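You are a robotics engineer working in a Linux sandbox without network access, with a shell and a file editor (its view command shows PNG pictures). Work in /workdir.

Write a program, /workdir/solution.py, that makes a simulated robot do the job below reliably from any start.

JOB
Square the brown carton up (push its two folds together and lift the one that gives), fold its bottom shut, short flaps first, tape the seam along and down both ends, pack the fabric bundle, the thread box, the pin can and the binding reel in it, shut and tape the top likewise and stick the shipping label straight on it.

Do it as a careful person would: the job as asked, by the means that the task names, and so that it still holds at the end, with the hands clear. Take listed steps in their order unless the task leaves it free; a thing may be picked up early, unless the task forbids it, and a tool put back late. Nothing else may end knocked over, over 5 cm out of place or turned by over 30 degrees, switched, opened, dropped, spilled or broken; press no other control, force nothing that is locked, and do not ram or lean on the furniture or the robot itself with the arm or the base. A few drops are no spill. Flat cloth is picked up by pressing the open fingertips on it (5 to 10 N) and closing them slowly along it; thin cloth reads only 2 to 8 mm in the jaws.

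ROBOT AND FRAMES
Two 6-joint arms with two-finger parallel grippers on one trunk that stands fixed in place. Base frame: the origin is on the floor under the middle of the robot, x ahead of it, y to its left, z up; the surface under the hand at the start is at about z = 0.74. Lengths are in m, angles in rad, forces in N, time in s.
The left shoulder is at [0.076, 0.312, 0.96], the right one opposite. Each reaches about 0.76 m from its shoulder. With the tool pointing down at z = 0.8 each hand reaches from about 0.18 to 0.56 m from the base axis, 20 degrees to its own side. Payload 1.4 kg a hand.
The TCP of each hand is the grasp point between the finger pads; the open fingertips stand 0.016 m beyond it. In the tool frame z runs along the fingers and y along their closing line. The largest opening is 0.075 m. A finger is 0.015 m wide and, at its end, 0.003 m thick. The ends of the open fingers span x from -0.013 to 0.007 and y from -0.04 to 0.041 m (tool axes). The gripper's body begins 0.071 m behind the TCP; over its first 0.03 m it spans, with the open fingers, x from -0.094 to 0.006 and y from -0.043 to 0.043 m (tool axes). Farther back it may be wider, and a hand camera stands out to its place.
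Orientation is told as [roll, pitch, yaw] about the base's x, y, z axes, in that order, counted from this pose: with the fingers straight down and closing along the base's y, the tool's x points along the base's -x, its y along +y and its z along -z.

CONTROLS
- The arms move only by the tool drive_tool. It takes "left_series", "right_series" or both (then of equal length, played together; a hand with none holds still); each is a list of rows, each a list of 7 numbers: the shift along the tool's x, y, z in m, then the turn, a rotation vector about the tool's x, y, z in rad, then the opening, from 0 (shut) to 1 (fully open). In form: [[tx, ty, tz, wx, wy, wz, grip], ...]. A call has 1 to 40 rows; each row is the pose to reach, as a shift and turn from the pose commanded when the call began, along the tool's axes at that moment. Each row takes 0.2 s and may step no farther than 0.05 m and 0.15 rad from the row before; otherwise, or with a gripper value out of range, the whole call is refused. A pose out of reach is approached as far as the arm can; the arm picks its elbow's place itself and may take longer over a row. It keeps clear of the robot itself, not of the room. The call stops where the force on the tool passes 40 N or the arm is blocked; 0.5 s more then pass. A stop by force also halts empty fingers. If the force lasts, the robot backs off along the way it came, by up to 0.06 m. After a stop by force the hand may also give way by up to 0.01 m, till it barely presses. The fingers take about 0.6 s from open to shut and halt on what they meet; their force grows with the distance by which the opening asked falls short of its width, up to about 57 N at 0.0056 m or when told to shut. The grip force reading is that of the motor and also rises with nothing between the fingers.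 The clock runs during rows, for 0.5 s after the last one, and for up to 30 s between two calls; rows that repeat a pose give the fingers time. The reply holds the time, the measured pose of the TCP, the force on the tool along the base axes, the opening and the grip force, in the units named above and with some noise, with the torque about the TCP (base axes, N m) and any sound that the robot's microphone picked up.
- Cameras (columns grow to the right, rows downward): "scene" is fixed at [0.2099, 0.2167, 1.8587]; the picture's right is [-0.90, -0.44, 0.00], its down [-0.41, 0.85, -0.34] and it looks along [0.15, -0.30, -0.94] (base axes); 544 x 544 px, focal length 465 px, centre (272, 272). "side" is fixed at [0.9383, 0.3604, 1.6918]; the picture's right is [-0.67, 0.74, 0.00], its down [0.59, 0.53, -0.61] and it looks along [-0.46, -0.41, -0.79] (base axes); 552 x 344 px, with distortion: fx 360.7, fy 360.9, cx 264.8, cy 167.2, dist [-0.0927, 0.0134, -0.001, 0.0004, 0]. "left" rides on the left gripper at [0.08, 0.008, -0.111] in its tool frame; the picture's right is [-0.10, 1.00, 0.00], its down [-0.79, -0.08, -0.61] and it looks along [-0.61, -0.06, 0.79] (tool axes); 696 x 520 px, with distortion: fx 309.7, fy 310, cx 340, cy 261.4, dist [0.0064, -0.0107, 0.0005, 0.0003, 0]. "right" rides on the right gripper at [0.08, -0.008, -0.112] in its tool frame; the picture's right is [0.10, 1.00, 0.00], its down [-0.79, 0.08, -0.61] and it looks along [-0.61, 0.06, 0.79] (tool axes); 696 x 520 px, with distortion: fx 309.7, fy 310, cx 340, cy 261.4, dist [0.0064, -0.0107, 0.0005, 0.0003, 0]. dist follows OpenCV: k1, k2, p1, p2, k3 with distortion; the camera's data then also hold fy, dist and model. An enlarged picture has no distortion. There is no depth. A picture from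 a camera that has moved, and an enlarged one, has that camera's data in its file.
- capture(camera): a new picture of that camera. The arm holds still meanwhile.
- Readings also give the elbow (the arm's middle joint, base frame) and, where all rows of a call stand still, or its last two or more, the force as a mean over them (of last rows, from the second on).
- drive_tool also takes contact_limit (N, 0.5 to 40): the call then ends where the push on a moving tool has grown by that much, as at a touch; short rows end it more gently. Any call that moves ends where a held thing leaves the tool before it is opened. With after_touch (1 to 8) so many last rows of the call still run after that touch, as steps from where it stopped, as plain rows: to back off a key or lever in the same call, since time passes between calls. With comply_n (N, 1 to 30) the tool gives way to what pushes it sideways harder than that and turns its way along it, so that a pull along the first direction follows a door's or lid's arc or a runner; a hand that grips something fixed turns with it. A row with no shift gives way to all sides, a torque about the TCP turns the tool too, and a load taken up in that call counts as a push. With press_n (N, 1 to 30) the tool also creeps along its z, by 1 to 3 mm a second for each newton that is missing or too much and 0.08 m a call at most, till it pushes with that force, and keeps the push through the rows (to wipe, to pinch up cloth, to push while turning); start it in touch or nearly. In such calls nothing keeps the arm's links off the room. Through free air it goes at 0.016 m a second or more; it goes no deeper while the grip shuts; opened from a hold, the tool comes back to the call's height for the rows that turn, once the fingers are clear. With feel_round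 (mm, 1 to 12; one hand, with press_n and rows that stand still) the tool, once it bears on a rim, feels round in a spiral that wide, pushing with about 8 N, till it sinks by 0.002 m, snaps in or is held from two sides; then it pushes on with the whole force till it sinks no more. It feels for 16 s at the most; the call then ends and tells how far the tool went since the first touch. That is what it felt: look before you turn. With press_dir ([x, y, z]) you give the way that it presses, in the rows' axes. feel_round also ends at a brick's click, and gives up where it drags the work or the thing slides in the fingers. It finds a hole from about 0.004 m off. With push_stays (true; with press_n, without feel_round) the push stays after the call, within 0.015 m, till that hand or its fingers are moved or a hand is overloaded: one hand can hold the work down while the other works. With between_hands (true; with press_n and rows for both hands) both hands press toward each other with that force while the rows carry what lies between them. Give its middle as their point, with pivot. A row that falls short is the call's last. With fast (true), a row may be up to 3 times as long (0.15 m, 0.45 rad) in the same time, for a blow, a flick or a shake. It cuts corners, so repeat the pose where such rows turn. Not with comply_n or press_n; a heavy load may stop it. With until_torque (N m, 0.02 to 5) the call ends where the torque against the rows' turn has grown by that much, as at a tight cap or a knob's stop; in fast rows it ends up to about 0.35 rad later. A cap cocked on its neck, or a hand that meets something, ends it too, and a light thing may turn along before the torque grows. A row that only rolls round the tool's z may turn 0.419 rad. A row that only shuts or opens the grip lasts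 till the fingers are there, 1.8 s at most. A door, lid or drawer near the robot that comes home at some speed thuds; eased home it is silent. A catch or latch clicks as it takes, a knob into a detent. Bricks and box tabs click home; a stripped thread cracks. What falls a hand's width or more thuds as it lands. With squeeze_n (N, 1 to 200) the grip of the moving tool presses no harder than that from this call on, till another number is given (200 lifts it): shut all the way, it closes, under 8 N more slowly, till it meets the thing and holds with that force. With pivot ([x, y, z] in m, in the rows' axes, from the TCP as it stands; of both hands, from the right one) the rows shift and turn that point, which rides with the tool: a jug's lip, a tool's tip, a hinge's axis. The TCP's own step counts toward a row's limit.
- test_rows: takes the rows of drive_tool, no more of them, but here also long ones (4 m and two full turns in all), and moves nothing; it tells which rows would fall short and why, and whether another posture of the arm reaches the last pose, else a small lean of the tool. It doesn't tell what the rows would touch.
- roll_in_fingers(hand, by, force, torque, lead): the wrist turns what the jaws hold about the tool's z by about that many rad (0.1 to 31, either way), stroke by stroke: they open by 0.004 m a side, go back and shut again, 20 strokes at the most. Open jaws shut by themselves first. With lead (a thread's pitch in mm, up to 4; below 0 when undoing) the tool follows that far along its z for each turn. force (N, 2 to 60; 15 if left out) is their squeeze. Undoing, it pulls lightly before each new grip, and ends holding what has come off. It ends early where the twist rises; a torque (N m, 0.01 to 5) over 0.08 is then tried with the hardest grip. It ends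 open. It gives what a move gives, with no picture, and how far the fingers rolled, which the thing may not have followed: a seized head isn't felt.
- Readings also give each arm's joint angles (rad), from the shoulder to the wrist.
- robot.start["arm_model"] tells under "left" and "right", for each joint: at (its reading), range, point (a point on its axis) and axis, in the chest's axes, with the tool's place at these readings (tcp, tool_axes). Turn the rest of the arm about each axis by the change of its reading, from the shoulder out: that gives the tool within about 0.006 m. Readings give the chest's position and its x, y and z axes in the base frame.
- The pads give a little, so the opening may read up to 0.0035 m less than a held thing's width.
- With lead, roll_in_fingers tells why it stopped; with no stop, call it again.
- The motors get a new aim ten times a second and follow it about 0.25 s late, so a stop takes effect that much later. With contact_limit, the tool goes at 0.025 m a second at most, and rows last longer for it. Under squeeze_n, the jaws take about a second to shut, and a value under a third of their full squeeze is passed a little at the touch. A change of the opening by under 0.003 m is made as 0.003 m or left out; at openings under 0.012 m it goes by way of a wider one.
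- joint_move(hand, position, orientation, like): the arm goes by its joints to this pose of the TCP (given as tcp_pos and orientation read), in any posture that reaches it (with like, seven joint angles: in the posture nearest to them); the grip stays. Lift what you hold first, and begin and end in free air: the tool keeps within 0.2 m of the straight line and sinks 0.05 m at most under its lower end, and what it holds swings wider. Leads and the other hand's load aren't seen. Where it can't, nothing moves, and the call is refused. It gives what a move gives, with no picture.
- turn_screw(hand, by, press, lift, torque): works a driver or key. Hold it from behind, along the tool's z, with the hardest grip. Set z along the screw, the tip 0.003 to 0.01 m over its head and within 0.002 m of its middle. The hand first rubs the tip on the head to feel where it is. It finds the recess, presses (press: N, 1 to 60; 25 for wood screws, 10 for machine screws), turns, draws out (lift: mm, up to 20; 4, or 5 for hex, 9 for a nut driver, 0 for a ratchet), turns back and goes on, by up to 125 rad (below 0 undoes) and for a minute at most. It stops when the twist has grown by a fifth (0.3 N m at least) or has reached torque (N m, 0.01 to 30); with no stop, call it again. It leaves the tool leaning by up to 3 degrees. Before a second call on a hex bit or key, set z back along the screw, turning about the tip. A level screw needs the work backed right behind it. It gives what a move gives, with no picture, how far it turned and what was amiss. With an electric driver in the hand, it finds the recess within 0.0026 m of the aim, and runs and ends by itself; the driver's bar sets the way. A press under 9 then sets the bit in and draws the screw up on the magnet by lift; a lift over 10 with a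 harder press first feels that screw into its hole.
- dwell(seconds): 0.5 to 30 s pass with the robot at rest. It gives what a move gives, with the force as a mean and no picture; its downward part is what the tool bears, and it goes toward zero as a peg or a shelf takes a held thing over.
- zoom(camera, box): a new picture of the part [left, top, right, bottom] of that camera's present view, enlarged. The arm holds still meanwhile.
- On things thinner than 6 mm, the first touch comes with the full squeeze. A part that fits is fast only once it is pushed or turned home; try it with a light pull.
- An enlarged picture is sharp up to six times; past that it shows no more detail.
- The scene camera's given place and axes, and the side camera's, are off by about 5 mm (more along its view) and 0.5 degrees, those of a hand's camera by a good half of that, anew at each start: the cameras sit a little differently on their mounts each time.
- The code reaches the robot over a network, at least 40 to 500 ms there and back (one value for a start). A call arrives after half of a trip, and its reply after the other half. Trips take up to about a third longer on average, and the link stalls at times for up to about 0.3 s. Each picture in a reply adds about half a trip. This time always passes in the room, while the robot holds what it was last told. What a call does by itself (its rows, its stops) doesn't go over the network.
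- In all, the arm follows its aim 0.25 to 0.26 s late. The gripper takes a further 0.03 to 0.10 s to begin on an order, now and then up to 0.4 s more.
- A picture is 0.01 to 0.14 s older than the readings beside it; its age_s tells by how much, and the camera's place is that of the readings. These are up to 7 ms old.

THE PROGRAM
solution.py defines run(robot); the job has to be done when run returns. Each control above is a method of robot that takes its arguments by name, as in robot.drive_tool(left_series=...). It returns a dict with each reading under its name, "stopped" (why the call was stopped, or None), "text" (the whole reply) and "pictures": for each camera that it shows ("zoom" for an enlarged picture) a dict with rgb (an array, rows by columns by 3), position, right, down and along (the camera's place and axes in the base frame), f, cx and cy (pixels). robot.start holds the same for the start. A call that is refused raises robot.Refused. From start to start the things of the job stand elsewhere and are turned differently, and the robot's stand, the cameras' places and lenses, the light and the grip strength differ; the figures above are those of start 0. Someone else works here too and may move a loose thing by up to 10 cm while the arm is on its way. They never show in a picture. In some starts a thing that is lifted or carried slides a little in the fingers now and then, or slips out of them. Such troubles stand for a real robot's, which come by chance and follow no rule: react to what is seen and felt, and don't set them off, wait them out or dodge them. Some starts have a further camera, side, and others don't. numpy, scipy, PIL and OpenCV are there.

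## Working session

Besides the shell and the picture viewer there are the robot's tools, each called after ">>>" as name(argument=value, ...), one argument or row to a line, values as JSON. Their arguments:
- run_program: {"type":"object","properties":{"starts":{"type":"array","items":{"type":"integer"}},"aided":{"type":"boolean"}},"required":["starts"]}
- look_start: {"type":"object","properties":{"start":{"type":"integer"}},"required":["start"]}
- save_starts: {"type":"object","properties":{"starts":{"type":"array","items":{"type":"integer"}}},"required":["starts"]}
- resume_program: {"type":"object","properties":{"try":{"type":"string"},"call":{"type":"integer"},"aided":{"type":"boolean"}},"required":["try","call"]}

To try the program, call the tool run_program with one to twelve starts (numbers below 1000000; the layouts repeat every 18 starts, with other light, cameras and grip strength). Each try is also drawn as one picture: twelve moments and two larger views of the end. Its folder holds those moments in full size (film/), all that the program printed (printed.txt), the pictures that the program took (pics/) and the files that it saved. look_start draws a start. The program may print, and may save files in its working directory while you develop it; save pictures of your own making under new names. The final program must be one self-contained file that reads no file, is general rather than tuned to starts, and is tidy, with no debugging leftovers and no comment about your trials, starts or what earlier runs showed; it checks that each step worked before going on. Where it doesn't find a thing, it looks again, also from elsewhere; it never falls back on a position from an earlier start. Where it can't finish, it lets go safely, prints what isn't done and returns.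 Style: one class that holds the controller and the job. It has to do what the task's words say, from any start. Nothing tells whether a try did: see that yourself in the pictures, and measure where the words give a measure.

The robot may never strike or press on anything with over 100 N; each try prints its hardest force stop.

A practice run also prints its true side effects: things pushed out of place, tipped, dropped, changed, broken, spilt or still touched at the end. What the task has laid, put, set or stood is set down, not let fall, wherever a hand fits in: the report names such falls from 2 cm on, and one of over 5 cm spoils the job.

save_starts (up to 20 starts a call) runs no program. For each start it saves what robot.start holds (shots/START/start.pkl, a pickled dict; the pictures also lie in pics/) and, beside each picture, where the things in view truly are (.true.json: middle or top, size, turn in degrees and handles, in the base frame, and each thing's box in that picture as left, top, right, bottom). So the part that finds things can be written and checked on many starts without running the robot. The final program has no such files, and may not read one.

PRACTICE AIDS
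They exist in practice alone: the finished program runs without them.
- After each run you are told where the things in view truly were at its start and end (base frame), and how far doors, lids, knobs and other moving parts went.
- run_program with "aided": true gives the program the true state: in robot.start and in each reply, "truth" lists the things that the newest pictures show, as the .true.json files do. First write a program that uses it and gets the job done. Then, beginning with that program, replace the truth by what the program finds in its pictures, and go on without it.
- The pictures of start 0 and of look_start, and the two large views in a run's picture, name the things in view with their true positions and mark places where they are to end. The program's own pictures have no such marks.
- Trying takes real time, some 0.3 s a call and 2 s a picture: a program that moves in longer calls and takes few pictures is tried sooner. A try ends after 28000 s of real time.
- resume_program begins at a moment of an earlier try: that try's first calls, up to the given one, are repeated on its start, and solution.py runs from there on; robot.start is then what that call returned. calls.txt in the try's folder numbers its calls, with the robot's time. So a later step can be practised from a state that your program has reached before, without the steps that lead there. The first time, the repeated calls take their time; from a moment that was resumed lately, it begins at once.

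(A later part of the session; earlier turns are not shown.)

```bash
cd /workdir && ls && wc -l src/*.py && diff -r src src_100 | head -500
```

```text
b.py
cal.py
cal2.py
cal3.py
cam.py
dr.py
dry.py
e1.py
e10.py
e11.py
e12.py
e13.py
e14.py
e15.py
e16.py
e17.py
e18.py
e19.py
e2.py
e20.py
e21.py
e22.py
e23.py
e24.py
e25.py
e26.py
e27.py
e28.py
e29.py
e3.py
e30.py
e31.py
e4.py
e5.py
e6.py
e7.py
e8.py
e9.py
ed.py
ed1.py
ed2.py
final_087.py
final_088.py
final_093.py
final_094.py
final_096.py
final_098.py
final_100.py
fz.py
g1.py
g2.py
geo.py
kin.py
l.py
lg.py
lib0.py
lib1.py
lint.py
maps.py
mk.py
mont.py
p1.py
p2.py
p3.py
p4.py
p5.py
p6.py
p7.py
pic.py
pics
pl.py
runs
shots
sn.py
solution.py
src
src_084
src_088
src_096
src_100
start0
t.py
t2.py
t_cal.py
t_cal2.py
t_done.py
t_f1.py
t_fit.py
t_g1.py
t_g2.py
t_g3.py
t_g4.py
t_gap.py
t_hand.py
t_lab.py
t_like.py
t_m.py
t_open.py
t_over.py
t_packed.py
t_r.py
t_r2.py
t_reel.py
t_round.py
t_round2.py
t_round3.py
t_slip.py
t_su.py
t_su2.py
t_tape.py
t_ver.py
t_zone.py
tc.py
tc2.py
tc3.py
tc4.py
tg.py
tv.py
v
x.py
x1.py
x2.py
x3.py
x4.py
x5.py
x6.py
x7.py
x8.py
   377 src/a_kin.py
   430 src/b_vis.py
   212 src/c_way.py
   456 src/d_ctl.py
   112 src/dev.py
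   697 src/e_job.py
     4 src/z_run.py
  2288 total
diff -r src/a_kin.py src_100/a_kin.py
256,260c256
< GUN_HUB, HUB_RADIUS, ROLL_RADIUS = vec(.06, .0267, .051), .036, .054
< GUN_NOSE, HANDLE_END = vec(.179, 0, 0), vec(-.09, 0, GUN_MIDDLE)
< # How the gun can come to rest: on its plate, on its hub, or on either edge.
< GUN_RESTS = [Pose(Z * height, turn(Y, -slope) @ turn(X, roll))
<              for roll, slope, height in ((0, 0, 0), (180, 0, .058), (90, 6, .024), (-90, 22, .057))]
---
> GUN_HUB, HUB_RADIUS = vec(.06, .0267, .051), .036
300,301c296,297
< def upright(pose):
<     return pose.R[2, 2] > .5
---
> def upright(carton):
>     return carton.R[2, 2] > .5
353,371d348
< 
< 
< def posts_of(name, pose):
<     """Cylinders that cover a thing, even if it has tumbled."""
<     if upright(pose):
<         return carried(pose, POSTS[name])
<     balls = carried(pose, BALLS[name])
<     return balls + np.outer(balls[:, 3], (0, 0, 1, 0))
< 
< 
< def on_edge(gun):
<     return abs(gun.R[2, 2]) < .5
< 
< 
< def top_of(name, pose):
<     """The spot of a thing, in its own frame, on which a fingertip presses to move it."""
<     if name == GUN:
<         return GUN_ROLL + pose.R[2] * (ROLL_RADIUS if on_edge(pose) else GUN_MIDDLE)
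<     return Z * ITEMS[name][2]
diff -r src/b_vis.py src_100/b_vis.py
95c95
< def patches(plan, mask, bridge=3, farthest=FARTHEST):
---
> def patches(plan, mask, bridge=3):
105c105
<             if pose.p[0] < farthest:
---
>             if pose.p[0] < FARTHEST:
178,218d177
< def gun_colours(image):
<     """Two masks: of the gun's red, and of its tape's orange."""
<     r, g, b, _ = shares(image)
<     return np.dstack([(r - np.maximum(g, b) > .2) & (abs(g - b) < .08), (r - g > .14) & (g - b > .1)])
< 
< 
< def gun_pattern(view, gun):
<     """A plan round the gun in 2 mm cells: for each colour, 1 where it shows and -1 elsewhere on or by the gun."""
<     def ring(radius):
<         return [GUN_HUB[:2] + vec(cos(angle), sin(angle)) * radius for angle in range(0, 360, 20)]
< 
<     red, orange, grey = (1, -1), (-1, 1), (-1, -1)
<     parts = [([(-.012, -.017), (-.012, .038), (.088, .038), (.171, -.035)], [0], grey),
<              (ring(HUB_RADIUS), [.003], red), (itertools.product((-.125, 0), (-.011, .011)), [.015, .043], red),
<              (ring(ROLL_RADIUS), [.003, .051], orange), ([(.107, .053), (.156, -.036)], [.003, .051], orange),
<              (ring(HUB_RADIUS), [.051], red)]
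<     pattern = np.zeros((241, 241, 2), np.float32)
<     for outline, levels, colour in parts if place(inverse(gun), view.p)[2] > GUN_MIDDLE else parts[::-1]:
<         rays = np.array([place(gun, vec(x, y, z)) for x, y in outline for z in levels]) - view.p
<         points = view.p + rays * (TABLE + GUN_MIDDLE - view.p[2]) / rays[:, 2:] - gun.p
<         cv2.fillConvexPoly(pattern, cv2.convexHull(np.int32(points[:, 1::-1] * 500 + 120.5)), colour)
<     return np.where(pattern > 0, pattern, -cv2.dilate(abs(pattern), disc(11)))
< 
< 
< def detect_tumbled_gun(view, middle, half):
<     """The gun in whichever way it rests, tried along each red patch that may be its handle, or None."""
<     whole, found = plan_of(view, middle, half, TABLE + GUN_MIDDLE), [(.5, None)]
<     for handle, (length, _) in patches(whole, gun_colours(whole.image)[..., 0], farthest=FARTHEST + .13):
<         if not .06 < length < .24:
<             continue
<         plan = plan_of(view, handle.p, vec(.36, .36), TABLE + GUN_MIDDLE)
<         colours = np.float32(gun_colours(plan.image))[::2, ::2]
<         for rest, end, yaw in itertools.product(GUN_RESTS, (0, 180), range(-24, 25, 3)):
<             gun = on(on(handle, lying(0, 0, end + yaw, 0)), shifted(rest, X * .06))
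<             pattern = gun_pattern(view, gun) * np.float32([3, 1])  # the red handle tells the turn best
<             _, score, _, cell = cv2.minMaxLoc(cv2.matchTemplate(colours, pattern, cv2.TM_CCORR))
<             origin = vec(*(plan.corner + (vec(*cell[::-1]) + 120) / 500), gun.p[2])
<             found.append((score / pattern[pattern > 0].sum(), Pose(origin, gun.R)))
<     return max(found, key=lambda pair: pair[0])[1]
< 
< 
220d178
<     """The gun where it lies on its plate, or None."""
223c181,182
<         return patch_like(plan, gun_colours(plan.image)[..., 0], size, slack=.018)
---
>         r, g, b, _ = shares(plan.image)
>         return patch_like(plan, (r - np.maximum(g, b) > .2) & (abs(g - b) < .08), size, slack=.018)
257c216
<         return detect_gun(view, middle, half) or detect_tumbled_gun(view, middle, half + .1)
---
>         return detect_gun(view, middle, half)
diff -r src/c_way.py src_100/c_way.py
166,185d165
< def end_grasps():
<     """The jaws round the end of the gun's handle, from the side of its hub or of its plate."""
<     tools = [turn(Y, side + lean) @ turn(Z, yaw) @ DOWN
<              for lean in (0, -15, 15, -30, 30) for side in (0, 180) for yaw in (0, 180)]
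<     return [Way(HANDLE_END - R @ TIP_TO_TCP, R, 1) for R in tools]
< 
< 
< def reclining(spot, grasp):
<     """Waypoints that tilt the hanging gun on to its nose, and then lower its handle as it pivots in the jaws."""
<     def raised(angle, lean, weight):
<         R = turn(Y, -lean) @ np.column_stack([np.cross(Z, grasp.R[:, 1]), grasp.R[:, 1], -Z])
<         return on(spot, Way(GUN_NOSE + turn(Y, angle) @ (HANDLE_END - GUN_NOSE), R, 0, Z * weight))
< 
<     tilted = raised(65, 0, GUN_WEIGHT)
<     hanging = eased('right', shifted(tilted, Z * .05))
<     ways = [hanging, tilted._replace(R=turn(spot.R[:, 1], -25) @ hanging.R)]
<     ways += [eased('right', raised(angle, 15, angle / 40)) for angle in (55, 42, 28, 14, 0)]
<     return [shifted(way, -way.R @ TIP_TO_TCP) for way in ways]
< 
< 
diff -r src/d_ctl.py src_100/d_ctl.py
160c160
<         posts += [posts_of(name, pose) for name, pose in self.things.items() if name not in skipped]
---
>         posts += [carried(pose, POSTS[name]) for name, pose in self.things.items() if name not in skipped]
diff -r src/e_job.py src_100/e_job.py
93c93
<     def drag(self, start, goal, spots, press=4):
---
>     def drag(self, start, goal, spots):
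103,104c103,104
<         self.move(pads(0, 0, 0), pads(0, 0, press), *[pads(share / 4, 0, press, .55 * press) for share in range(1, 5)],
<                   pads(1, 0, press), step=.01)
---
>         self.move(pads(0, 0, 0), pads(0, 0, 4), *[pads(share / 4, 0, 4, 2.2) for share in range(1, 5)],
>                   pads(1, 0, 4), step=.01)
107,108c107,108
<     def pull_clear(self, name, grasps):
<         """Slides a thing that lies too far out, or too near to something, to where it can be grasped."""
---
>     def pull_clear(self, name):
>         """Slides an item that lies too far out, or too near to something, to where it can be grasped."""
110,111c110,111
<             path = [posts_of(name, between(thing, goal, share / 4)) for share in range(1, 5)]
<             if level_gap(np.vstack(path), others) < leeway or self.room_round(path[-1]) < 0:
---
>             path = np.vstack([carried(between(item, goal, share / 4), POSTS[name]) for share in range(1, 5)])
>             if level_gap(path, others) < leeway or self.room_round(path) < 0:
113,114c113,114
<             comfort = max(self.comfort(name, goal, grasp, others) for grasp in grasps)
<             return max(comfort, -5) + .3 * (level_gap(path[-1], self.zone) > .01) - 3 * norm(goal.p - thing.p)
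---
>             comfort = max(self.comfort(name, goal, grasp, others) for grasp in moving_grasps(name))
>             return max(comfort, -5) + .3 * (level_gap(path[-3:], self.zone) > .01) - 3 * norm(goal.p - item.p)
116,121c116,120
<         thing, others = self.things[name], self.posts(name, 'carton' if self.carton.skew < 3 else None)
<         leeway = min(level_gap(posts_of(name, thing), others) - .003, .005)
<         goal = max((shifted(thing, turn(Z, angle) @ X * far) for angle in range(0, 360, 15)
<                     for far in np.arange(.04, .3 if name == GUN else .14, .03)), key=merit)
<         require(merit(goal) > -np.inf, f'the {name} is hemmed in')
<         self.drag(thing, goal, {HANDLER[name]: top_of(name, thing)}, 10 if name == GUN else 4)
---
>         item, others = self.things[name], self.posts(name, 'carton' if self.carton.skew < 3 else None)
>         leeway = min(level_gap(carried(item, POSTS[name]), others) - .003, .005)
>         goal = max((on(item, lying(far * cos(angle), far * sin(angle), 0, 0))
>                     for far in (.04, .07, .1, .13) for angle in range(0, 360, 15)), key=merit)
>         self.drag(item, goal, {HANDLER[name]: Z * ITEMS[name][2]})
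125,183d123
<     def tip_gun(self):
<         """Pulls the gun off its edge by the top of its roll, on to its plate if there is room on that side."""
<         def merit(side):
<             roll = vec(*(top + side * .08), ROLL_RADIUS)[None]
<             reach = margin('right', pad('right', top + side * .1))
<             return min(self.room_round(roll), level_gap(roll, self.posts(GUN)), reach, 0)
< 
<         gun = self.things[GUN]
<         top = place(gun, top_of(GUN, gun))
<         side = max((-gun.R[:, 2], gun.R[:, 2]), key=merit)
<         self.drag(gun, shifted(gun, side * .1), {'right': top_of(GUN, gun)})
< 
<     def swing_gun(self, grasp):
<         """Lifts the gun by the end of its handle, so loosely that it hangs down, and lays it on its plate."""
<         def merit(spot):
<             passed = np.linspace(vec(*way.p, .06), vec(*place(spot, GUN_ROLL), .08), 5)
<             lies = carried(spot, POSTS[GUN])
<             free = min(self.room_round(lies), level_gap(np.vstack([lies, passed[1:]]), posts))
<             if free < 0 or self.comfort(GUN, spot, gun_grasp(15), posts) < .5:
<                 return -np.inf
<             ways = reclining(spot, grasp)
<             free = min(free, *[post_gap(hand_balls(step, 1), posts) for step in ways], .03)
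<             slant = max(abs(step.R[2, 1]) for step in ways)
<             return 20 * (free + min(margin('right', *ways), 0)) - 2 * slant - norm(ways[0].p - way.p)
< 
<         way, posts = on(self.things[GUN], grasp), self.posts(GUN)
<         spot = max((lying(x, y, yaw) for x in np.arange(.34, .6, .03) for y in np.arange(-.6, -.1, .04)
<                     for yaw in range(0, 360, 20)), key=merit)
<         require(merit(spot) > -1.5, 'there is no room to turn the tape gun over')
<         self.travel(right=shifted(way, Z * HOVER))
<         self.go('right', way, step=.012)
<         self.grip(['right'], 0, 10)
<         require(abs(self.opening('right') - HANDLE_WIDTH) < .006, 'the jaws have missed the tape gun')
<         self.things[GUN] = spot
<         ways = reclining(spot, grasp)
<         self.go('right', *[above('right', way, .3 * share)._replace(grip=0, force=Z * GUN_WEIGHT * share)
<                            for share in (.4, .7, 1)], step=.008)
<         self.go('right', ways[0], step=.015, by_joints=True, squeeze_n=200)
<         self.go('right', ways[1], step=.008)
<         self.go('right', *ways[2:], step=.008, squeeze_n=10)
<         self.grip(['right'], .8)
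<         self.go('right', above('right', self.way['right'], HOVER))
< 
<     def right_gun(self):
<         """Sees to it that the gun lies on its plate and within reach, wherever it may have tumbled."""
<         for _ in range(6):
<             gun = self.find(GUN)
<             if upright(gun) and self.best_grasp(GUN, moving_grasps(GUN))[0] > -.5:
<                 return
<             comfort, grasp = self.best_grasp(GUN, end_grasps())
<             if on_edge(gun):
<                 self.tip_gun()
<             elif comfort < .3:
<                 self.pull_clear(GUN, end_grasps())
<             else:
<                 self.swing_gun(grasp)
<             self.park()
<         raise RuntimeError('the tape gun does not come to lie on its plate')
< 
186,189c126
<         if name == GUN:
<             self.right_gun()
<         else:
<             self.find(name)
---
>         self.find(name)
192c129
<             return self.pull_clear(name, moving_grasps(name))
---
>             return self.pull_clear(name)
240c177
<             if level_gap(posts_of(name, self.things[name]), self.kept_free(name)) < -slack:
---
>             if level_gap(carried(self.things[name], POSTS[name]), self.kept_free(name)) < -slack:
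624c561
<         return upright(off) and norm(off.p) < .025 and off.R[0, 0] > cos(12)
---
>         return norm(off.p) < .025 and off.R[0, 0] > cos(12)
633,634d569
<             if max(map(comfort, moving_grasps(GUN))) < -.5:
<                 self.relocate(GUN)
```

```bash
cd /workdir && cat src/a_kin.py
```

```text
"""Squares a flat carton, tapes its bottom, packs it, tapes its top and labels it.

Lengths are in m, forces in N, joint angles in rad and all other angles in degrees.
A hand's pose is that of its fingertips. The arms are soft, so a force is exerted by
aiming each joint beyond its place by the torque wanted over its stiffness.
"""
import contextlib
import itertools
from collections import namedtuple

import cv2
import numpy as np
from scipy.ndimage import map_coordinates
from scipy.optimize import least_squares
from scipy.spatial.transform import Rotation

# ---------------------------------------------------------------- geometry

X, Y, Z = np.eye(3)
ZERO = np.zeros(3)
DOWN = np.diag([-1., 1., -1.])
TABLE = 0.74

Pose = namedtuple('Pose', 'p R')
# A waypoint: the grip (None keeps it) and the force exerted at the point `at` of the tool.
Way = namedtuple('Way', 'p R grip force at', defaults=(None, ZERO, ZERO))


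def vec(*values):
    return np.array(values, float)


def norm(v):
    return np.linalg.norm(v, axis=-1)


def unit(v):
    return v / norm(v)


def sin(degrees):
    return np.sin(np.radians(degrees))


def cos(degrees):
    return np.cos(np.radians(degrees))


def bearing(v):
    return np.degrees(np.arctan2(v[1], v[0]))


def rotation(vector):
    return cv2.Rodrigues(np.array(vector, float))[0]


def rotation_vector(R):
    return Rotation.from_matrix(R).as_rotvec()


def turn(axis, degrees):
    return rotation(axis * np.radians(degrees))


def pointing(z, x):
    """Tool axes with z as given and x as near as can be to the one given."""
    z = unit(z)
    x = unit(x - z * (x @ z))
    return np.column_stack([x, np.cross(z, x), z])


def lying(x, y, yaw, z=TABLE):
    """A level frame, on the table unless a height is given."""
    return Pose(vec(x, y, z), turn(Z, yaw))


def on(frame, local):
    """A pose or waypoint given in a frame, told in the frame's parent."""
    placed = local._replace(p=frame.p + frame.R @ local.p, R=frame.R @ local.R)
    return placed._replace(force=frame.R @ local.force) if isinstance(local, Way) else placed


def place(frame, point):
    return frame.p + frame.R @ point


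def inverse(pose):
    return Pose(-pose.R.T @ pose.p, pose.R.T)


def shifted(pose, by, **changes):
    return pose._replace(p=pose.p + by, **changes)


def nudged(pose, error):
    """The pose after a shift and a rotation vector, both along its own axes."""
    return shifted(pose, pose.R @ error[:3], R=pose.R @ rotation(error[3:6]))


def between(a, b, share):
    return Pose(a.p + (b.p - a.p) * share, rotation(rotation_vector(b.R @ a.R.T) * share) @ a.R)


def carried(frame, balls):
    """Rows of x, y, z and radius, given in a frame, told in the frame's parent."""
    return np.column_stack([frame.p + balls[:, :3] @ frame.R.T, balls[:, 3]])


# ---------------------------------------------------------------- the arms

SIDE = {'left': 1., 'right': -1.}
OTHER = {'left': 'right', 'right': 'left'}
UPPER_ARM, FOREARM, FOREARM_BEND = 0.264, np.hypot(.245, .06), np.arctan2(.06, .245)
WRIST_LINK, WRIST_TO_TIP, TIP_TO_TCP = 0.074, vec(.044, 0, .1823), vec(0, 0, -.016)
FLANGE = np.array([[0, 0, 1.], [0, 1, 0], [-1, 0, 0]])
LOWEST = vec(-2.58, -1.535, FOREARM_BEND + .1, -1.535, .035, -2.059)
HIGHEST = vec(3., 2.059, 3.054, 1.535, 3.106, 2.059)
STIFFNESS = vec(80, 80, 80, 10, 10, 10)
FRICTION_LAG = vec(.004, .011, .010, .007, .007, .007)
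JAWS = 0.075
# Upright cylinders (x, y, top, radius) that cover the trunk's plate and its mast.
TRUNK = np.array([(.095, y, .855, .07) for y in np.linspace(-.37, .37, 17)] + [(-.04, 0, 2, .06)])


def base(hand):
    return vec(.06, .3 * SIDE[hand], .96)


def outward(hand, p):
    """The level direction from the arm's base to a point."""
    return unit((p - base(hand)) * vec(1, 1, 0))


def chain(hand, q):
    """The fingertips' pose, a point on each joint's axis, and these axes."""
    side = SIDE[hand]
    swing = rotation(Z * -side * q[0])
    shoulder = base(hand) + swing[:, 0] * .02
    elbow = shoulder + swing @ vec(np.sin(q[1]), 0, np.cos(q[1])) * UPPER_ARM
    forearm = swing @ rotation(Y * (q[1] + q[2] - np.pi / 2))
    knuckle = elbow + forearm @ vec(.245, 0, .06)
    link = forearm @ rotation(Y * q[3])
    wrist = knuckle + link[:, 0] * WRIST_LINK
    R = link @ rotation(Z * side * (q[4] - np.pi / 2)) @ rotation(X * -side * q[5]) @ FLANGE
    points = np.array([base(hand), shoulder, elbow, knuckle, wrist, wrist])
    axes = np.array([-side * Z, *[swing[:, 1]] * 3, side * link[:, 2], -side * R[:, 2]])
    return Pose(wrist + R @ WRIST_TO_TIP, R), points, axes


def forward(hand, q):
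    return chain(hand, q)[0]


def truly(hand, q, error):
    """The fingertips' pose at these readings, given the errors of the joints, the base and the tool."""
    pose = forward(hand, q + error[:6])
    return shifted(pose, error[6:9] + pose.R @ error[9:12])


def solve(hand, pose):
    """Joint angles for a pose; they lie outside their ranges where it is out of reach."""
    side = SIDE[hand]
    wrist = pose.p - pose.R @ WRIST_TO_TIP - base(hand)
    yaw = np.arctan2(wrist[1], wrist[0])
    R = rotation(Z * -yaw) @ pose.R
    swerve, pitch = np.arcsin(np.clip(R[1, 2], -1, 1)), np.arctan2(-R[2, 2], R[0, 2])
    rest = (rotation(Y * pitch) @ rotation(Z * swerve)).T @ R @ FLANGE.T
    out = np.hypot(wrist[0], wrist[1]) - .02 - WRIST_LINK * np.cos(pitch)
    up = wrist[2] + WRIST_LINK * np.sin(pitch)
    bend = np.arccos(np.clip((out ** 2 + up ** 2 - UPPER_ARM ** 2 - FOREARM ** 2)
                             / (2 * UPPER_ARM * FOREARM), -1, np.cos(.09)))
    lift = np.arctan2(out, up) - np.arctan2(FOREARM * np.sin(bend), UPPER_ARM + FOREARM * np.cos(bend))
    elbow = bend + FOREARM_BEND
    return vec(-side * yaw, lift, elbow, pitch - lift - elbow + np.pi / 2,
               side * swerve + np.pi / 2, -side * np.arctan2(rest[2, 1], rest[1, 1]))


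def margin(hand, *poses):
    """How far (rad) the joints stay from their limits in these poses; a straight elbow needs more."""
    q = np.array([solve(hand, pose) for pose in poses])
    bend = (q - LOWEST)[:, 2].min()
    return min((q - LOWEST).min(), (HIGHEST - q).min(), .3 * bend if bend > 0 else -1)


def eased(hand, way):
    """The waypoint with the tool leant outward, and rolled, as far as the arm's reach asks for."""
    for lean in range(0, 60, 2):
        leant = way._replace(R=turn(np.cross(outward(hand, way.p), Z), lean) @ way.R)
        roll = solve(hand, leant)[5]
        leant = leant._replace(R=leant.R @ rotation(Z * SIDE[hand] * (roll - np.clip(roll, -1.95, 1.95))))
        if margin(hand, leant) > .06:
            return leant
    return way


FINGER_BALLS = np.array([(0, -.004, .004), (-.004, -.02, .007), (-.008, -.036, .011), (-.028, -.036, .008),
                         (-.008, -.064, .015), (-.035, -.061, .014), (-.06, -.068, .013), (-.082, -.074, .011)])
PALM_BALLS = np.array([(x, y, -.091, .014) for x in (-.005, -.031, -.057, -.083) for y in (-.032, 0, .032)]
                      + [(-.044, 0, z, .033) for z in (-.121, -.151, -.182, -.216)]
                      + [(x, 0, -.134, .007) for x in (0, .025, .05, .075)] + [(.092, 0, -.136, .016)])


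def hand_balls(pose, grip):
    """Balls that cover the gripper and its camera."""
    x, z, r = FINGER_BALLS.T
    fingers = [np.column_stack([x, side * (grip * JAWS / 2 + r * .8), z, r]) for side in (1, -1)]
    return carried(pose, np.vstack([*fingers, PALM_BALLS]))


def arm_balls(hand, q, grip):
    """Balls that cover the whole arm."""
    pose, (_, shoulder, elbow, knuckle, wrist, _), axes = chain(hand, q)
    links = [(*(shoulder + (elbow - shoulder) * t), .04) for t in (.5, .75, 1)]
    links += [(*(elbow + (knuckle - elbow) * t), .033) for t in np.arange(1, 6) / 6]
    links += [(*knuckle, .045), (*(knuckle + wrist) / 2, .035)]
    links += [(*(wrist + axes[4] * SIDE[hand] * d), .032) for d in (.035, .068)]
    return np.vstack([hand_balls(pose, grip), links])


def ball_gap(a, b):
    return (norm(a[:, None, :3] - b[None, :, :3]) - a[:, None, 3] - b[None, :, 3]).min()


def level_gap(a, b):
    return ball_gap(a * vec(1, 1, 0, 1), b * vec(1, 1, 0, 1))


def post_gap(balls, posts):
    """The least distance between balls and upright cylinders (x, y, top, radius)."""
    aside = norm(balls[:, None, :2] - posts[None, :, :2]) - posts[None, :, 3]
    over = balls[:, None, 2] - posts[None, :, 2]
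    outside = np.hypot(np.maximum(aside, 0), np.maximum(over, 0))
    return (outside + np.minimum(np.maximum(aside, over), 0) - balls[:, None, 3]).min()


# ---------------------------------------------------------------- the things

# The carton's frame lies in the middle of its walls, with y along its length and z toward
# the flaps that are up. Its walls, and their flaps, go round as near, left, far, right.
# The skew is the angle between the walls; up and down tell how far each flap is folded in.
Carton = namedtuple('Carton', 'p R skew up down')
HALF_LENGTH, HALF_WIDTH, HALF_HEIGHT, FLAP, CARD = .1015, .078, .0435, .0784, .0035
NEAR, LEFT, FAR, RIGHT = range(4)
END = {'left': LEFT, 'right': RIGHT}
OPEN, SHUT = (0, 0, 0, 0), (90, 90, 90, 90)
ON_ITS_SIDE = np.column_stack([Z, Y, -X])

GUN, LABEL = 'tape gun', 'shipping label'
ITEMS = {'fabric bundle': vec(.104, .053, .033), 'thread box': vec(.09, .046, .03),
         'pin can': vec(.052, .052, .026), 'binding reel': vec(.055, .055, .034)}
DRUMS = ('pin can', 'binding reel')
LABEL_THIRD, LABEL_WIDTH, LABEL_HEIGHT, LABEL_DROOP = .038, .076, .075, (0, 20, 25)
# The gun's frame lies on the table under the handle's front end, with x toward the roller.
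GUN_MIDDLE, GUN_WEIGHT, HANDLE_WIDTH = .029, 3.9, .022
GUN_ROLL, GUN_ROLLER, ROLLER_RADIUS = vec(.06, .029, GUN_MIDDLE), vec(.167, -.03, GUN_MIDDLE), .012
GUN_HUB, HUB_RADIUS, ROLL_RADIUS = vec(.06, .0267, .051), .036, .054
GUN_NOSE, HANDLE_END = vec(.179, 0, 0), vec(-.09, 0, GUN_MIDDLE)
# How the gun can come to rest: on its plate, on its hub, or on either edge.
GUN_RESTS = [Pose(Z * height, turn(Y, -slope) @ turn(X, roll))
             for roll, slope, height in ((0, 0, 0), (180, 0, .058), (90, 6, .024), (-90, 22, .057))]

# Upright cylinders that cover each thing; the label's cover its feeder.
POSTS = {name: np.array([(x * (length - width) * .55, 0, height, width * (.5 if length == width else .58))
                         for x in (-1, 0, 1)]) for name, (length, width, height) in ITEMS.items()}
POSTS[GUN] = np.array([(x, 0, .045, .014) for x in np.linspace(-.117, 0, 7)]
                      + [(.06, .029, .058, .054), (.125, -.005, .055, .022), (.16, -.022, .058, .02)])
POSTS[LABEL] = np.array([(x, y, LABEL_HEIGHT, .02) for x in np.linspace(-.04, .07, 5)
                         for y in np.linspace(-.044, .044, 4)])
# Balls that cover each thing while it is carried.
BALLS = {name: POSTS[name] * vec(1, 1, .5, 1) for name in ITEMS}
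BALLS[GUN] = np.array([(x, 0, GUN_MIDDLE, .018) for x in np.linspace(-.113, 0, 6)]
                      + [(*(GUN_ROLL + turn(Z, angle) @ X * .028), .033) for angle in range(0, 360, 60)]
                      + [(.13, -.005, GUN_MIDDLE, .027), (.16, -.022, GUN_MIDDLE, .028)])
BALLS[LABEL] = np.array([(x, y, z, .01) for x, z in ((-.04, 0), (0, -.005), (.05, -.02)) for y in (-.03, .03)])


def standing(x, y, yaw, skew=90, up=OPEN, down=OPEN):
    """The upright carton, on its open flaps or on a shut face."""
    height = HALF_HEIGHT + (FLAP if down == OPEN else CARD / 2)
    return Carton(*lying(x, y, yaw, TABLE + height), skew, up, down)


def on_its_side(x, y, yaw, skew, down=OPEN):
    """The carton on a long wall with open flaps toward the robot; at a skew of 2 it is flat."""
    height = HALF_WIDTH * sin(skew) + CARD
    return Carton(vec(x, y, TABLE + height), turn(Z, yaw) @ ON_ITS_SIDE, skew, OPEN, down)


def heading(carton):
    """The carton's yaw; at 0 its length runs across in front of the robot."""
    return bearing(np.cross(carton.R[:, 1], Z))


def changed(carton, dx, dy, yaw, skew=0):
    """The carton slid, turned and sheared by so much, still resting on the table."""
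    rise = HALF_WIDTH * (sin(carton.skew + skew) - sin(carton.skew)) * carton.R[2, 0]
    return shifted(carton, vec(dx, dy, rise), R=turn(Z, yaw) @ carton.R, skew=carton.skew + skew)


def upright(pose):
    return pose.R[2, 2] > .5


def shears(carton):
    """Whether the carton is opened, with no folded flap to keep it square."""
    return carton.skew > 3 and carton.up == carton.down == OPEN


def sheared(carton, *changes):
    return [changed(carton, 0, 0, 0, change) for change in changes]


def rim(carton):
    """The frame in the middle between the hinges of the upper long flaps."""
    return on(carton, Pose(Z * HALF_HEIGHT, np.eye(3)))


def blocks_on(frame, blocks):
    """Blocks, each a middle and three half edges, given in a frame, told in its parent."""
    placed = np.array(blocks) @ frame.R.T
    placed[:, 0] += frame.p
    return placed


def hinge(carton, wall):
    """The frame in the middle of a wall's upper crease, with x inward and z up."""
    if wall in (NEAR, FAR):
        middle = vec(sin(carton.skew), -cos(carton.skew), 0) * HALF_WIDTH * (wall - 1)
        return on(carton, lying(*middle[:2], 90 * wall, HALF_HEIGHT))
    return on(carton, lying(0, HALF_LENGTH * (2 - wall), carton.skew + 90 * (wall + 1), HALF_HEIGHT - CARD))


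def panels(carton):
    """The carton's walls and flaps as blocks."""
    blocks = []
    for wall in (NEAR, LEFT, FAR, RIGHT):
        half, height = (HALF_WIDTH, HALF_HEIGHT - CARD) if wall % 2 else (HALF_LENGTH, HALF_HEIGHT)
        middle = vec(-CARD / 2, 0, -height)
        local = [(middle, Y * half, Z * height, X * CARD / 2)]
        for end, angle in ((Z, carton.up[wall]), (-Z, carton.down[wall])):
            flap, face = end * cos(angle) + X * sin(angle), end * sin(angle) - X * cos(angle)
            local.append((middle + end * height + flap * FLAP / 2, Y * (half - .003),
                          flap * FLAP / 2, face * CARD / 2))
        blocks.append(blocks_on(hinge(carton, wall), local))
    return np.vstack(blocks)


def label_blocks(droop):
    """The label's thirds as blocks, each sloping down by its angle."""
    halves = np.array([turn(Y, angle) @ X * LABEL_THIRD / 2 for angle in droop])
    middles = 2 * halves.cumsum(0) - halves - X * 1.5 * LABEL_THIRD
    return [(middle, half, Y * LABEL_WIDTH / 2, ZERO) for middle, half in zip(middles, halves)]


def posts_of(name, pose):
    """Cylinders that cover a thing, even if it has tumbled."""
    if upright(pose):
        return carried(pose, POSTS[name])
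    balls = carried(pose, BALLS[name])
    return balls + np.outer(balls[:, 3], (0, 0, 1, 0))


def on_edge(gun):
    return abs(gun.R[2, 2]) < .5


def top_of(name, pose):
    """The spot of a thing, in its own frame, on which a fingertip presses to move it."""
    if name == GUN:
        return GUN_ROLL + pose.R[2] * (ROLL_RADIUS if on_edge(pose) else GUN_MIDDLE)
    return Z * ITEMS[name][2]


def carton_posts(carton):
    grid = np.array([(1, a, b, 0) for a in np.linspace(-.9, .9, 7) for b in (-1, 0, 1)])
    points = (grid @ panels(carton)).reshape(-1, 3)
    return np.column_stack([points, np.full(len(points), .01)])
```

```bash
cd /workdir && cat src/c_way.py
```

```text
# ---------------------------------------------------------------- how the hands meet the things

HANDLER = {'fabric bundle': 'left', 'thread box': 'left', LABEL: 'left',
           'pin can': 'right', 'binding reel': 'right', GUN: 'right'}
# Where each item goes in the carton, and how far the hand leans away from the far wall.
SLOTS = {'fabric bundle': (.04, .039, 16), 'thread box': (-.024, .041, 0),
         'pin can': (.04, -.06, 16), 'binding reel': (-.023, -.046, 0)}
CREASE_YAW, SEAM_YAW, LABEL_YAW = -7, 51, 20
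HOVER = .05
TOP_SPOTS = {hand: vec(.05 * side, .078 * side, HALF_HEIGHT + CARD) for hand, side in SIDE.items()}
ON_END, ON_TOP = HALF_LENGTH + CARD + ROLLER_RADIUS, CARD + ROLLER_RADIUS


def parked(hand):
    return Way(vec(.174, .545 * SIDE[hand], .99), turn(Z, 65 * SIDE[hand]) @ DOWN)


def backed(way, distance, **changes):
    return shifted(way, -way.R[:, 2] * distance, **changes)


def above(hand, way, height):
    return eased(hand, shifted(way, Z * height, force=ZERO))


def pitched(way, axis, degrees):
    """The waypoint turned about its grasp point."""
    R = turn(axis, degrees) @ way.R
    return shifted(way, (way.R - R) @ TIP_TO_TCP, R=R)


def poke(flat, y, z, lean=12, force=ZERO):
    """The left fingers' leading corners at a point over the flat carton's middle line."""
    R = pointing(vec(0, -sin(lean), -cos(lean)), -Y)
    return on(flat, Way(vec(0, y, z) - R[:, 0] * .007, R, .5, force))


def stop(flat, y, lean=0, force=ZERO):
    """The right fingertips on the table at the flat carton's middle line."""
    return on(flat, Way(Y * y, pointing(vec(.1, sin(lean), -cos(lean)), -X), .02, force))


def opened(flat, fold, angle, push):
    """Both hands on the folds of a carton that is open by this angle; its right fold is at y = fold."""
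    across = vec(0, 2 * HALF_WIDTH + 2 * HALF_LENGTH * cos(angle), 2 * HALF_LENGTH * sin(angle))
    force = -unit(across) * push
    left = poke(flat, fold + across[1] + .006 * sin(angle), across[2] + .003, 12 + angle / 10, force)
    right = stop(flat, fold - .005, max(angle - 50, 0), vec(0, -force[1], -4))
    return {'left': eased('left', left), 'right': right}


def pinch(carton, wall, angle, along, out, lean, camera=1):
    """Jaws on both faces of an upper flap that is folded in by this angle."""
    R = pointing(vec(0, sin(lean), -cos(lean)), Y * camera)
    flap = on(hinge(carton, wall), Pose(ZERO, turn(Y, angle)))
    return on(flap, Way(vec(-CARD / 2, along, out) - R @ TIP_TO_TCP, R))


def raising(hand, carton, goal, lean, along):
    """Waypoints up to the upper flap of a lying carton, and on till the carton stands at the goal."""
    start, end = (pinch(c, FAR, 0, along, .05, lean * SIDE[hand], -SIDE[hand]) for c in (carton, goal))
    grasp = pitched(start, carton.R[:, 1], 22)._replace(grip=.7)
    height, width = end.p[2] - TABLE, 2 * HALF_WIDTH * sin(goal.skew)
    landing = ((94, 0, .025), (94, 0, .011)) if goal.down == SHUT else ((85, -.018, .02), (85, -.018, .003))
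    swing = [shifted(pitched(end, Y, angle - 90), vec(ahead, 0, up + height * (sin(angle) - 1) + width * cos(angle)))
             for angle, ahead, up in ((50, landing[0][1] - .03, .012), (80, landing[0][1], .02), *landing)]
    return [backed(grasp, .065), grasp, shifted(pitched(start, carton.R[:, 1], 30), Z * .05), *swing,
            backed(pitched(swing[-1], Y, 87 - landing[1][0]), .065)]


def squaring_pinch(hand, carton):
    """The jaws on the short flap at the hand's own end."""
    side = SIDE[hand]
    return pinch(carton, END[hand], 0, -.018 * side, .042, 15 * side, -side)


def long_pinch(carton, wall, angle, down=0):
    """The left jaws on the left corner of a long flap."""
    along, out, lean = (-.083, .055, 52) if wall == FAR else (.086, .06, -74)
    return pinch(carton, wall, angle, along, out, lean)._replace(force=-Z * down)


def flap_push(carton, wall, along, R, angle, push=0, gap=0):
    """Fingertips on the outer face of an upper flap that is folded in by this angle."""
    flap = on(hinge(carton, wall), Pose(ZERO, turn(Y, angle)))
    return on(flap, Way(vec(-.006 - gap, along, .055), flap.R.T @ carton.R @ R, .02, X * push))


def short_push(hand, carton, angle, *push_and_gap):
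    lean = np.interp(angle, (75, 120, 140), (30, 20, 8))
    R = pointing(vec(.25 * cos(lean), -SIDE[hand] * sin(lean), -cos(lean)), -X)
    return flap_push(carton, END[hand], -.02 * SIDE[hand], R, angle, *push_and_gap)


def long_push(hand, carton, angle, *push_and_gap):
    if hand == 'left':
        return flap_push(carton, FAR, -.02, pointing(vec(-.85, -1.1, -1), Y), angle, *push_and_gap)
    return flap_push(carton, NEAR, .02, pointing(vec(.8, 0, -1), -X), angle, *push_and_gap)


def short_hold(carton, z, down=0):
    """The open right hand across the ends of both short flaps."""
    return eased('right', on(rim(carton), Way(vec(-.028, 0, z), pointing(vec(.15, .15, -1), -X), 1, -Z * down)))


def seam_hold(carton, z, down=0):
    """The open left hand across the seam."""
    return on(rim(carton), Way(vec(0, .045, z), pointing(vec(0, -.9, -1), Y), 1, -Z * down))


def brace(carton, z, down=0):
    """The left fingertips on the far flap, clear of the gun at the left end."""
    return on(rim(carton), Way(vec(.06, .06, z), pointing(vec(-.85, -1.1, -1), turn(Z, 95) @ X), .02, -Z * down))


def pad(hand, point, force=ZERO):
    """The back of a fingertip on a level face, where it has the best hold."""
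    out = outward(hand, point)
    R = pointing(out * sin(38) - Z * cos(38), np.cross(Z, out) * SIDE[hand])
    return Way(point + Z * .002, R, 0, force)


def squeeze(hand, frame, x, z, pitch, push, gap=0):
    """The back of a fingertip on an end wall."""
    inward, slant = -Y * SIDE[hand], turn(Y, pitch) @ X
    R = pointing(inward * cos(52) + slant * sin(52), -slant) @ turn(Z, 90 * SIDE[hand])
    return on(frame, Way(vec(x, 0, z) - inward * (.108 + gap), R, 0, (inward + Z * .1) * push))


def item_grasp(name, yaw, lean):
    """The jaws round an item's upper part."""
    R = turn(Z, yaw) @ DOWN @ turn(Y, lean)
    return Way(Z * (ITEMS[name][2] - .016) - (R @ TIP_TO_TCP) * vec(.5, .5, 0), R, 1)


def lowering(carton, name, grasp):
    """Waypoints that take an item from over the open flaps down to its slot."""
    hand, (x, y, lean) = HANDLER[name], SLOTS[name]
    way = on(lying(0, y, 90 * SIDE[hand] - bearing(grasp.R[:, 0]), 4 * CARD - HALF_HEIGHT), grasp)
    return [above(hand, on(carton, Way(way.p + X * x * share, turn(Y, -lean) @ way.R)), height)
            for share, height in ((0, .18), (0, .12), (.5, .08), (1, .045), (1, .002))]


def gun_grasp(lean, for_taping=False):
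    """The jaws round the gun's handle; for taping, the camera lies over the roll."""
    R = pointing(vec(sin(lean), 0, -cos(lean)), X if for_taping else -X)
    return Way(vec(-.022 if for_taping else -.04, 0, GUN_MIDDLE) - R @ TIP_TO_TCP, R, .8)


def item_grasps(name, *leans):
    return [item_grasp(name, yaw, lean) for lean in leans for yaw in range(0, 360, 30 if name in DRUMS else 180)]


def working_grasps(name):
    """The grasps with which the gun can tape, or the hand with an item fits into the carton."""
    return [gun_grasp(15, True)] if name == GUN else item_grasps(name, 11)


def moving_grasps(name):
    """The grasps with which a thing can be moved about the table."""
    return [gun_grasp(lean) for lean in (15, 25, 35, 0)] if name == GUN else item_grasps(name, 12, -12, -28)


def end_grasps():
    """The jaws round the end of the gun's handle, from the side of its hub or of its plate."""
    tools = [turn(Y, side + lean) @ turn(Z, yaw) @ DOWN
             for lean in (0, -15, 15, -30, 30) for side in (0, 180) for yaw in (0, 180)]
    return [Way(HANDLE_END - R @ TIP_TO_TCP, R, 1) for R in tools]


def reclining(spot, grasp):
    """Waypoints that tilt the hanging gun on to its nose, and then lower its handle as it pivots in the jaws."""
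    def raised(angle, lean, weight):
        R = turn(Y, -lean) @ np.column_stack([np.cross(Z, grasp.R[:, 1]), grasp.R[:, 1], -Z])
        return on(spot, Way(GUN_NOSE + turn(Y, angle) @ (HANDLE_END - GUN_NOSE), R, 0, Z * weight))

    tilted = raised(65, 0, GUN_WEIGHT)
    hanging = eased('right', shifted(tilted, Z * .05))
    ways = [hanging, tilted._replace(R=turn(spot.R[:, 1], -25) @ hanging.R)]
    ways += [eased('right', raised(angle, 15, angle / 40)) for angle in (55, 42, 28, 14, 0)]
    return [shifted(way, -way.R @ TIP_TO_TCP) for way in ways]


def rolling(carton, grasp, y, z, tilt, force=ZERO):
    """The gun's roller at a point over the seam, with the handle tilted ahead by so much."""
    along, across = vec(0, -sin(tilt), -cos(tilt)), vec(0, -cos(tilt), sin(tilt))
    R = np.column_stack([along, across, -X])
    way = on(Pose(vec(0, y, z) - R @ GUN_ROLLER, R), grasp)
    return on(rim(carton), Way(way.p, way.R, None, force, grasp.R.T @ (GUN_ROLLER - grasp.p)))


def label_pinch(label, back=0, up=0):
    """The jaws round the label's free end."""
    return on(label, Way(vec(.016 - 1.5 * LABEL_THIRD - back, 0, up), pointing(vec(cos(25), 0, -sin(25)), -Y)))


def laying(spot, grasp, slope, height=0):
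    """The label with its far edge in place, sloping up from there to the third that is held."""
    bend = LABEL_THIRD * vec(1.5 - 2 * cos(slope), 0, 2 * sin(slope)) + Z * height
    return on(on(spot, Pose(bend, turn(Y, 20))), shifted(grasp, X * LABEL_THIRD / 2))


def stamp(spot, x, z, down=0):
    """The open right hand across the label."""
    return on(spot, Way(vec(x, 0, z), pointing(vec(-.6, .15, -1), -X), .6, -Z * down))


def stamps(spot, *places):
    """Waypoints that press the label on at these places along it."""
    return [stamp(spot, x, *step) for x in places for step in ((.012, 0), (0, 0), (0, 9), (0, 9), (0, 0), (.012, 0))]
```

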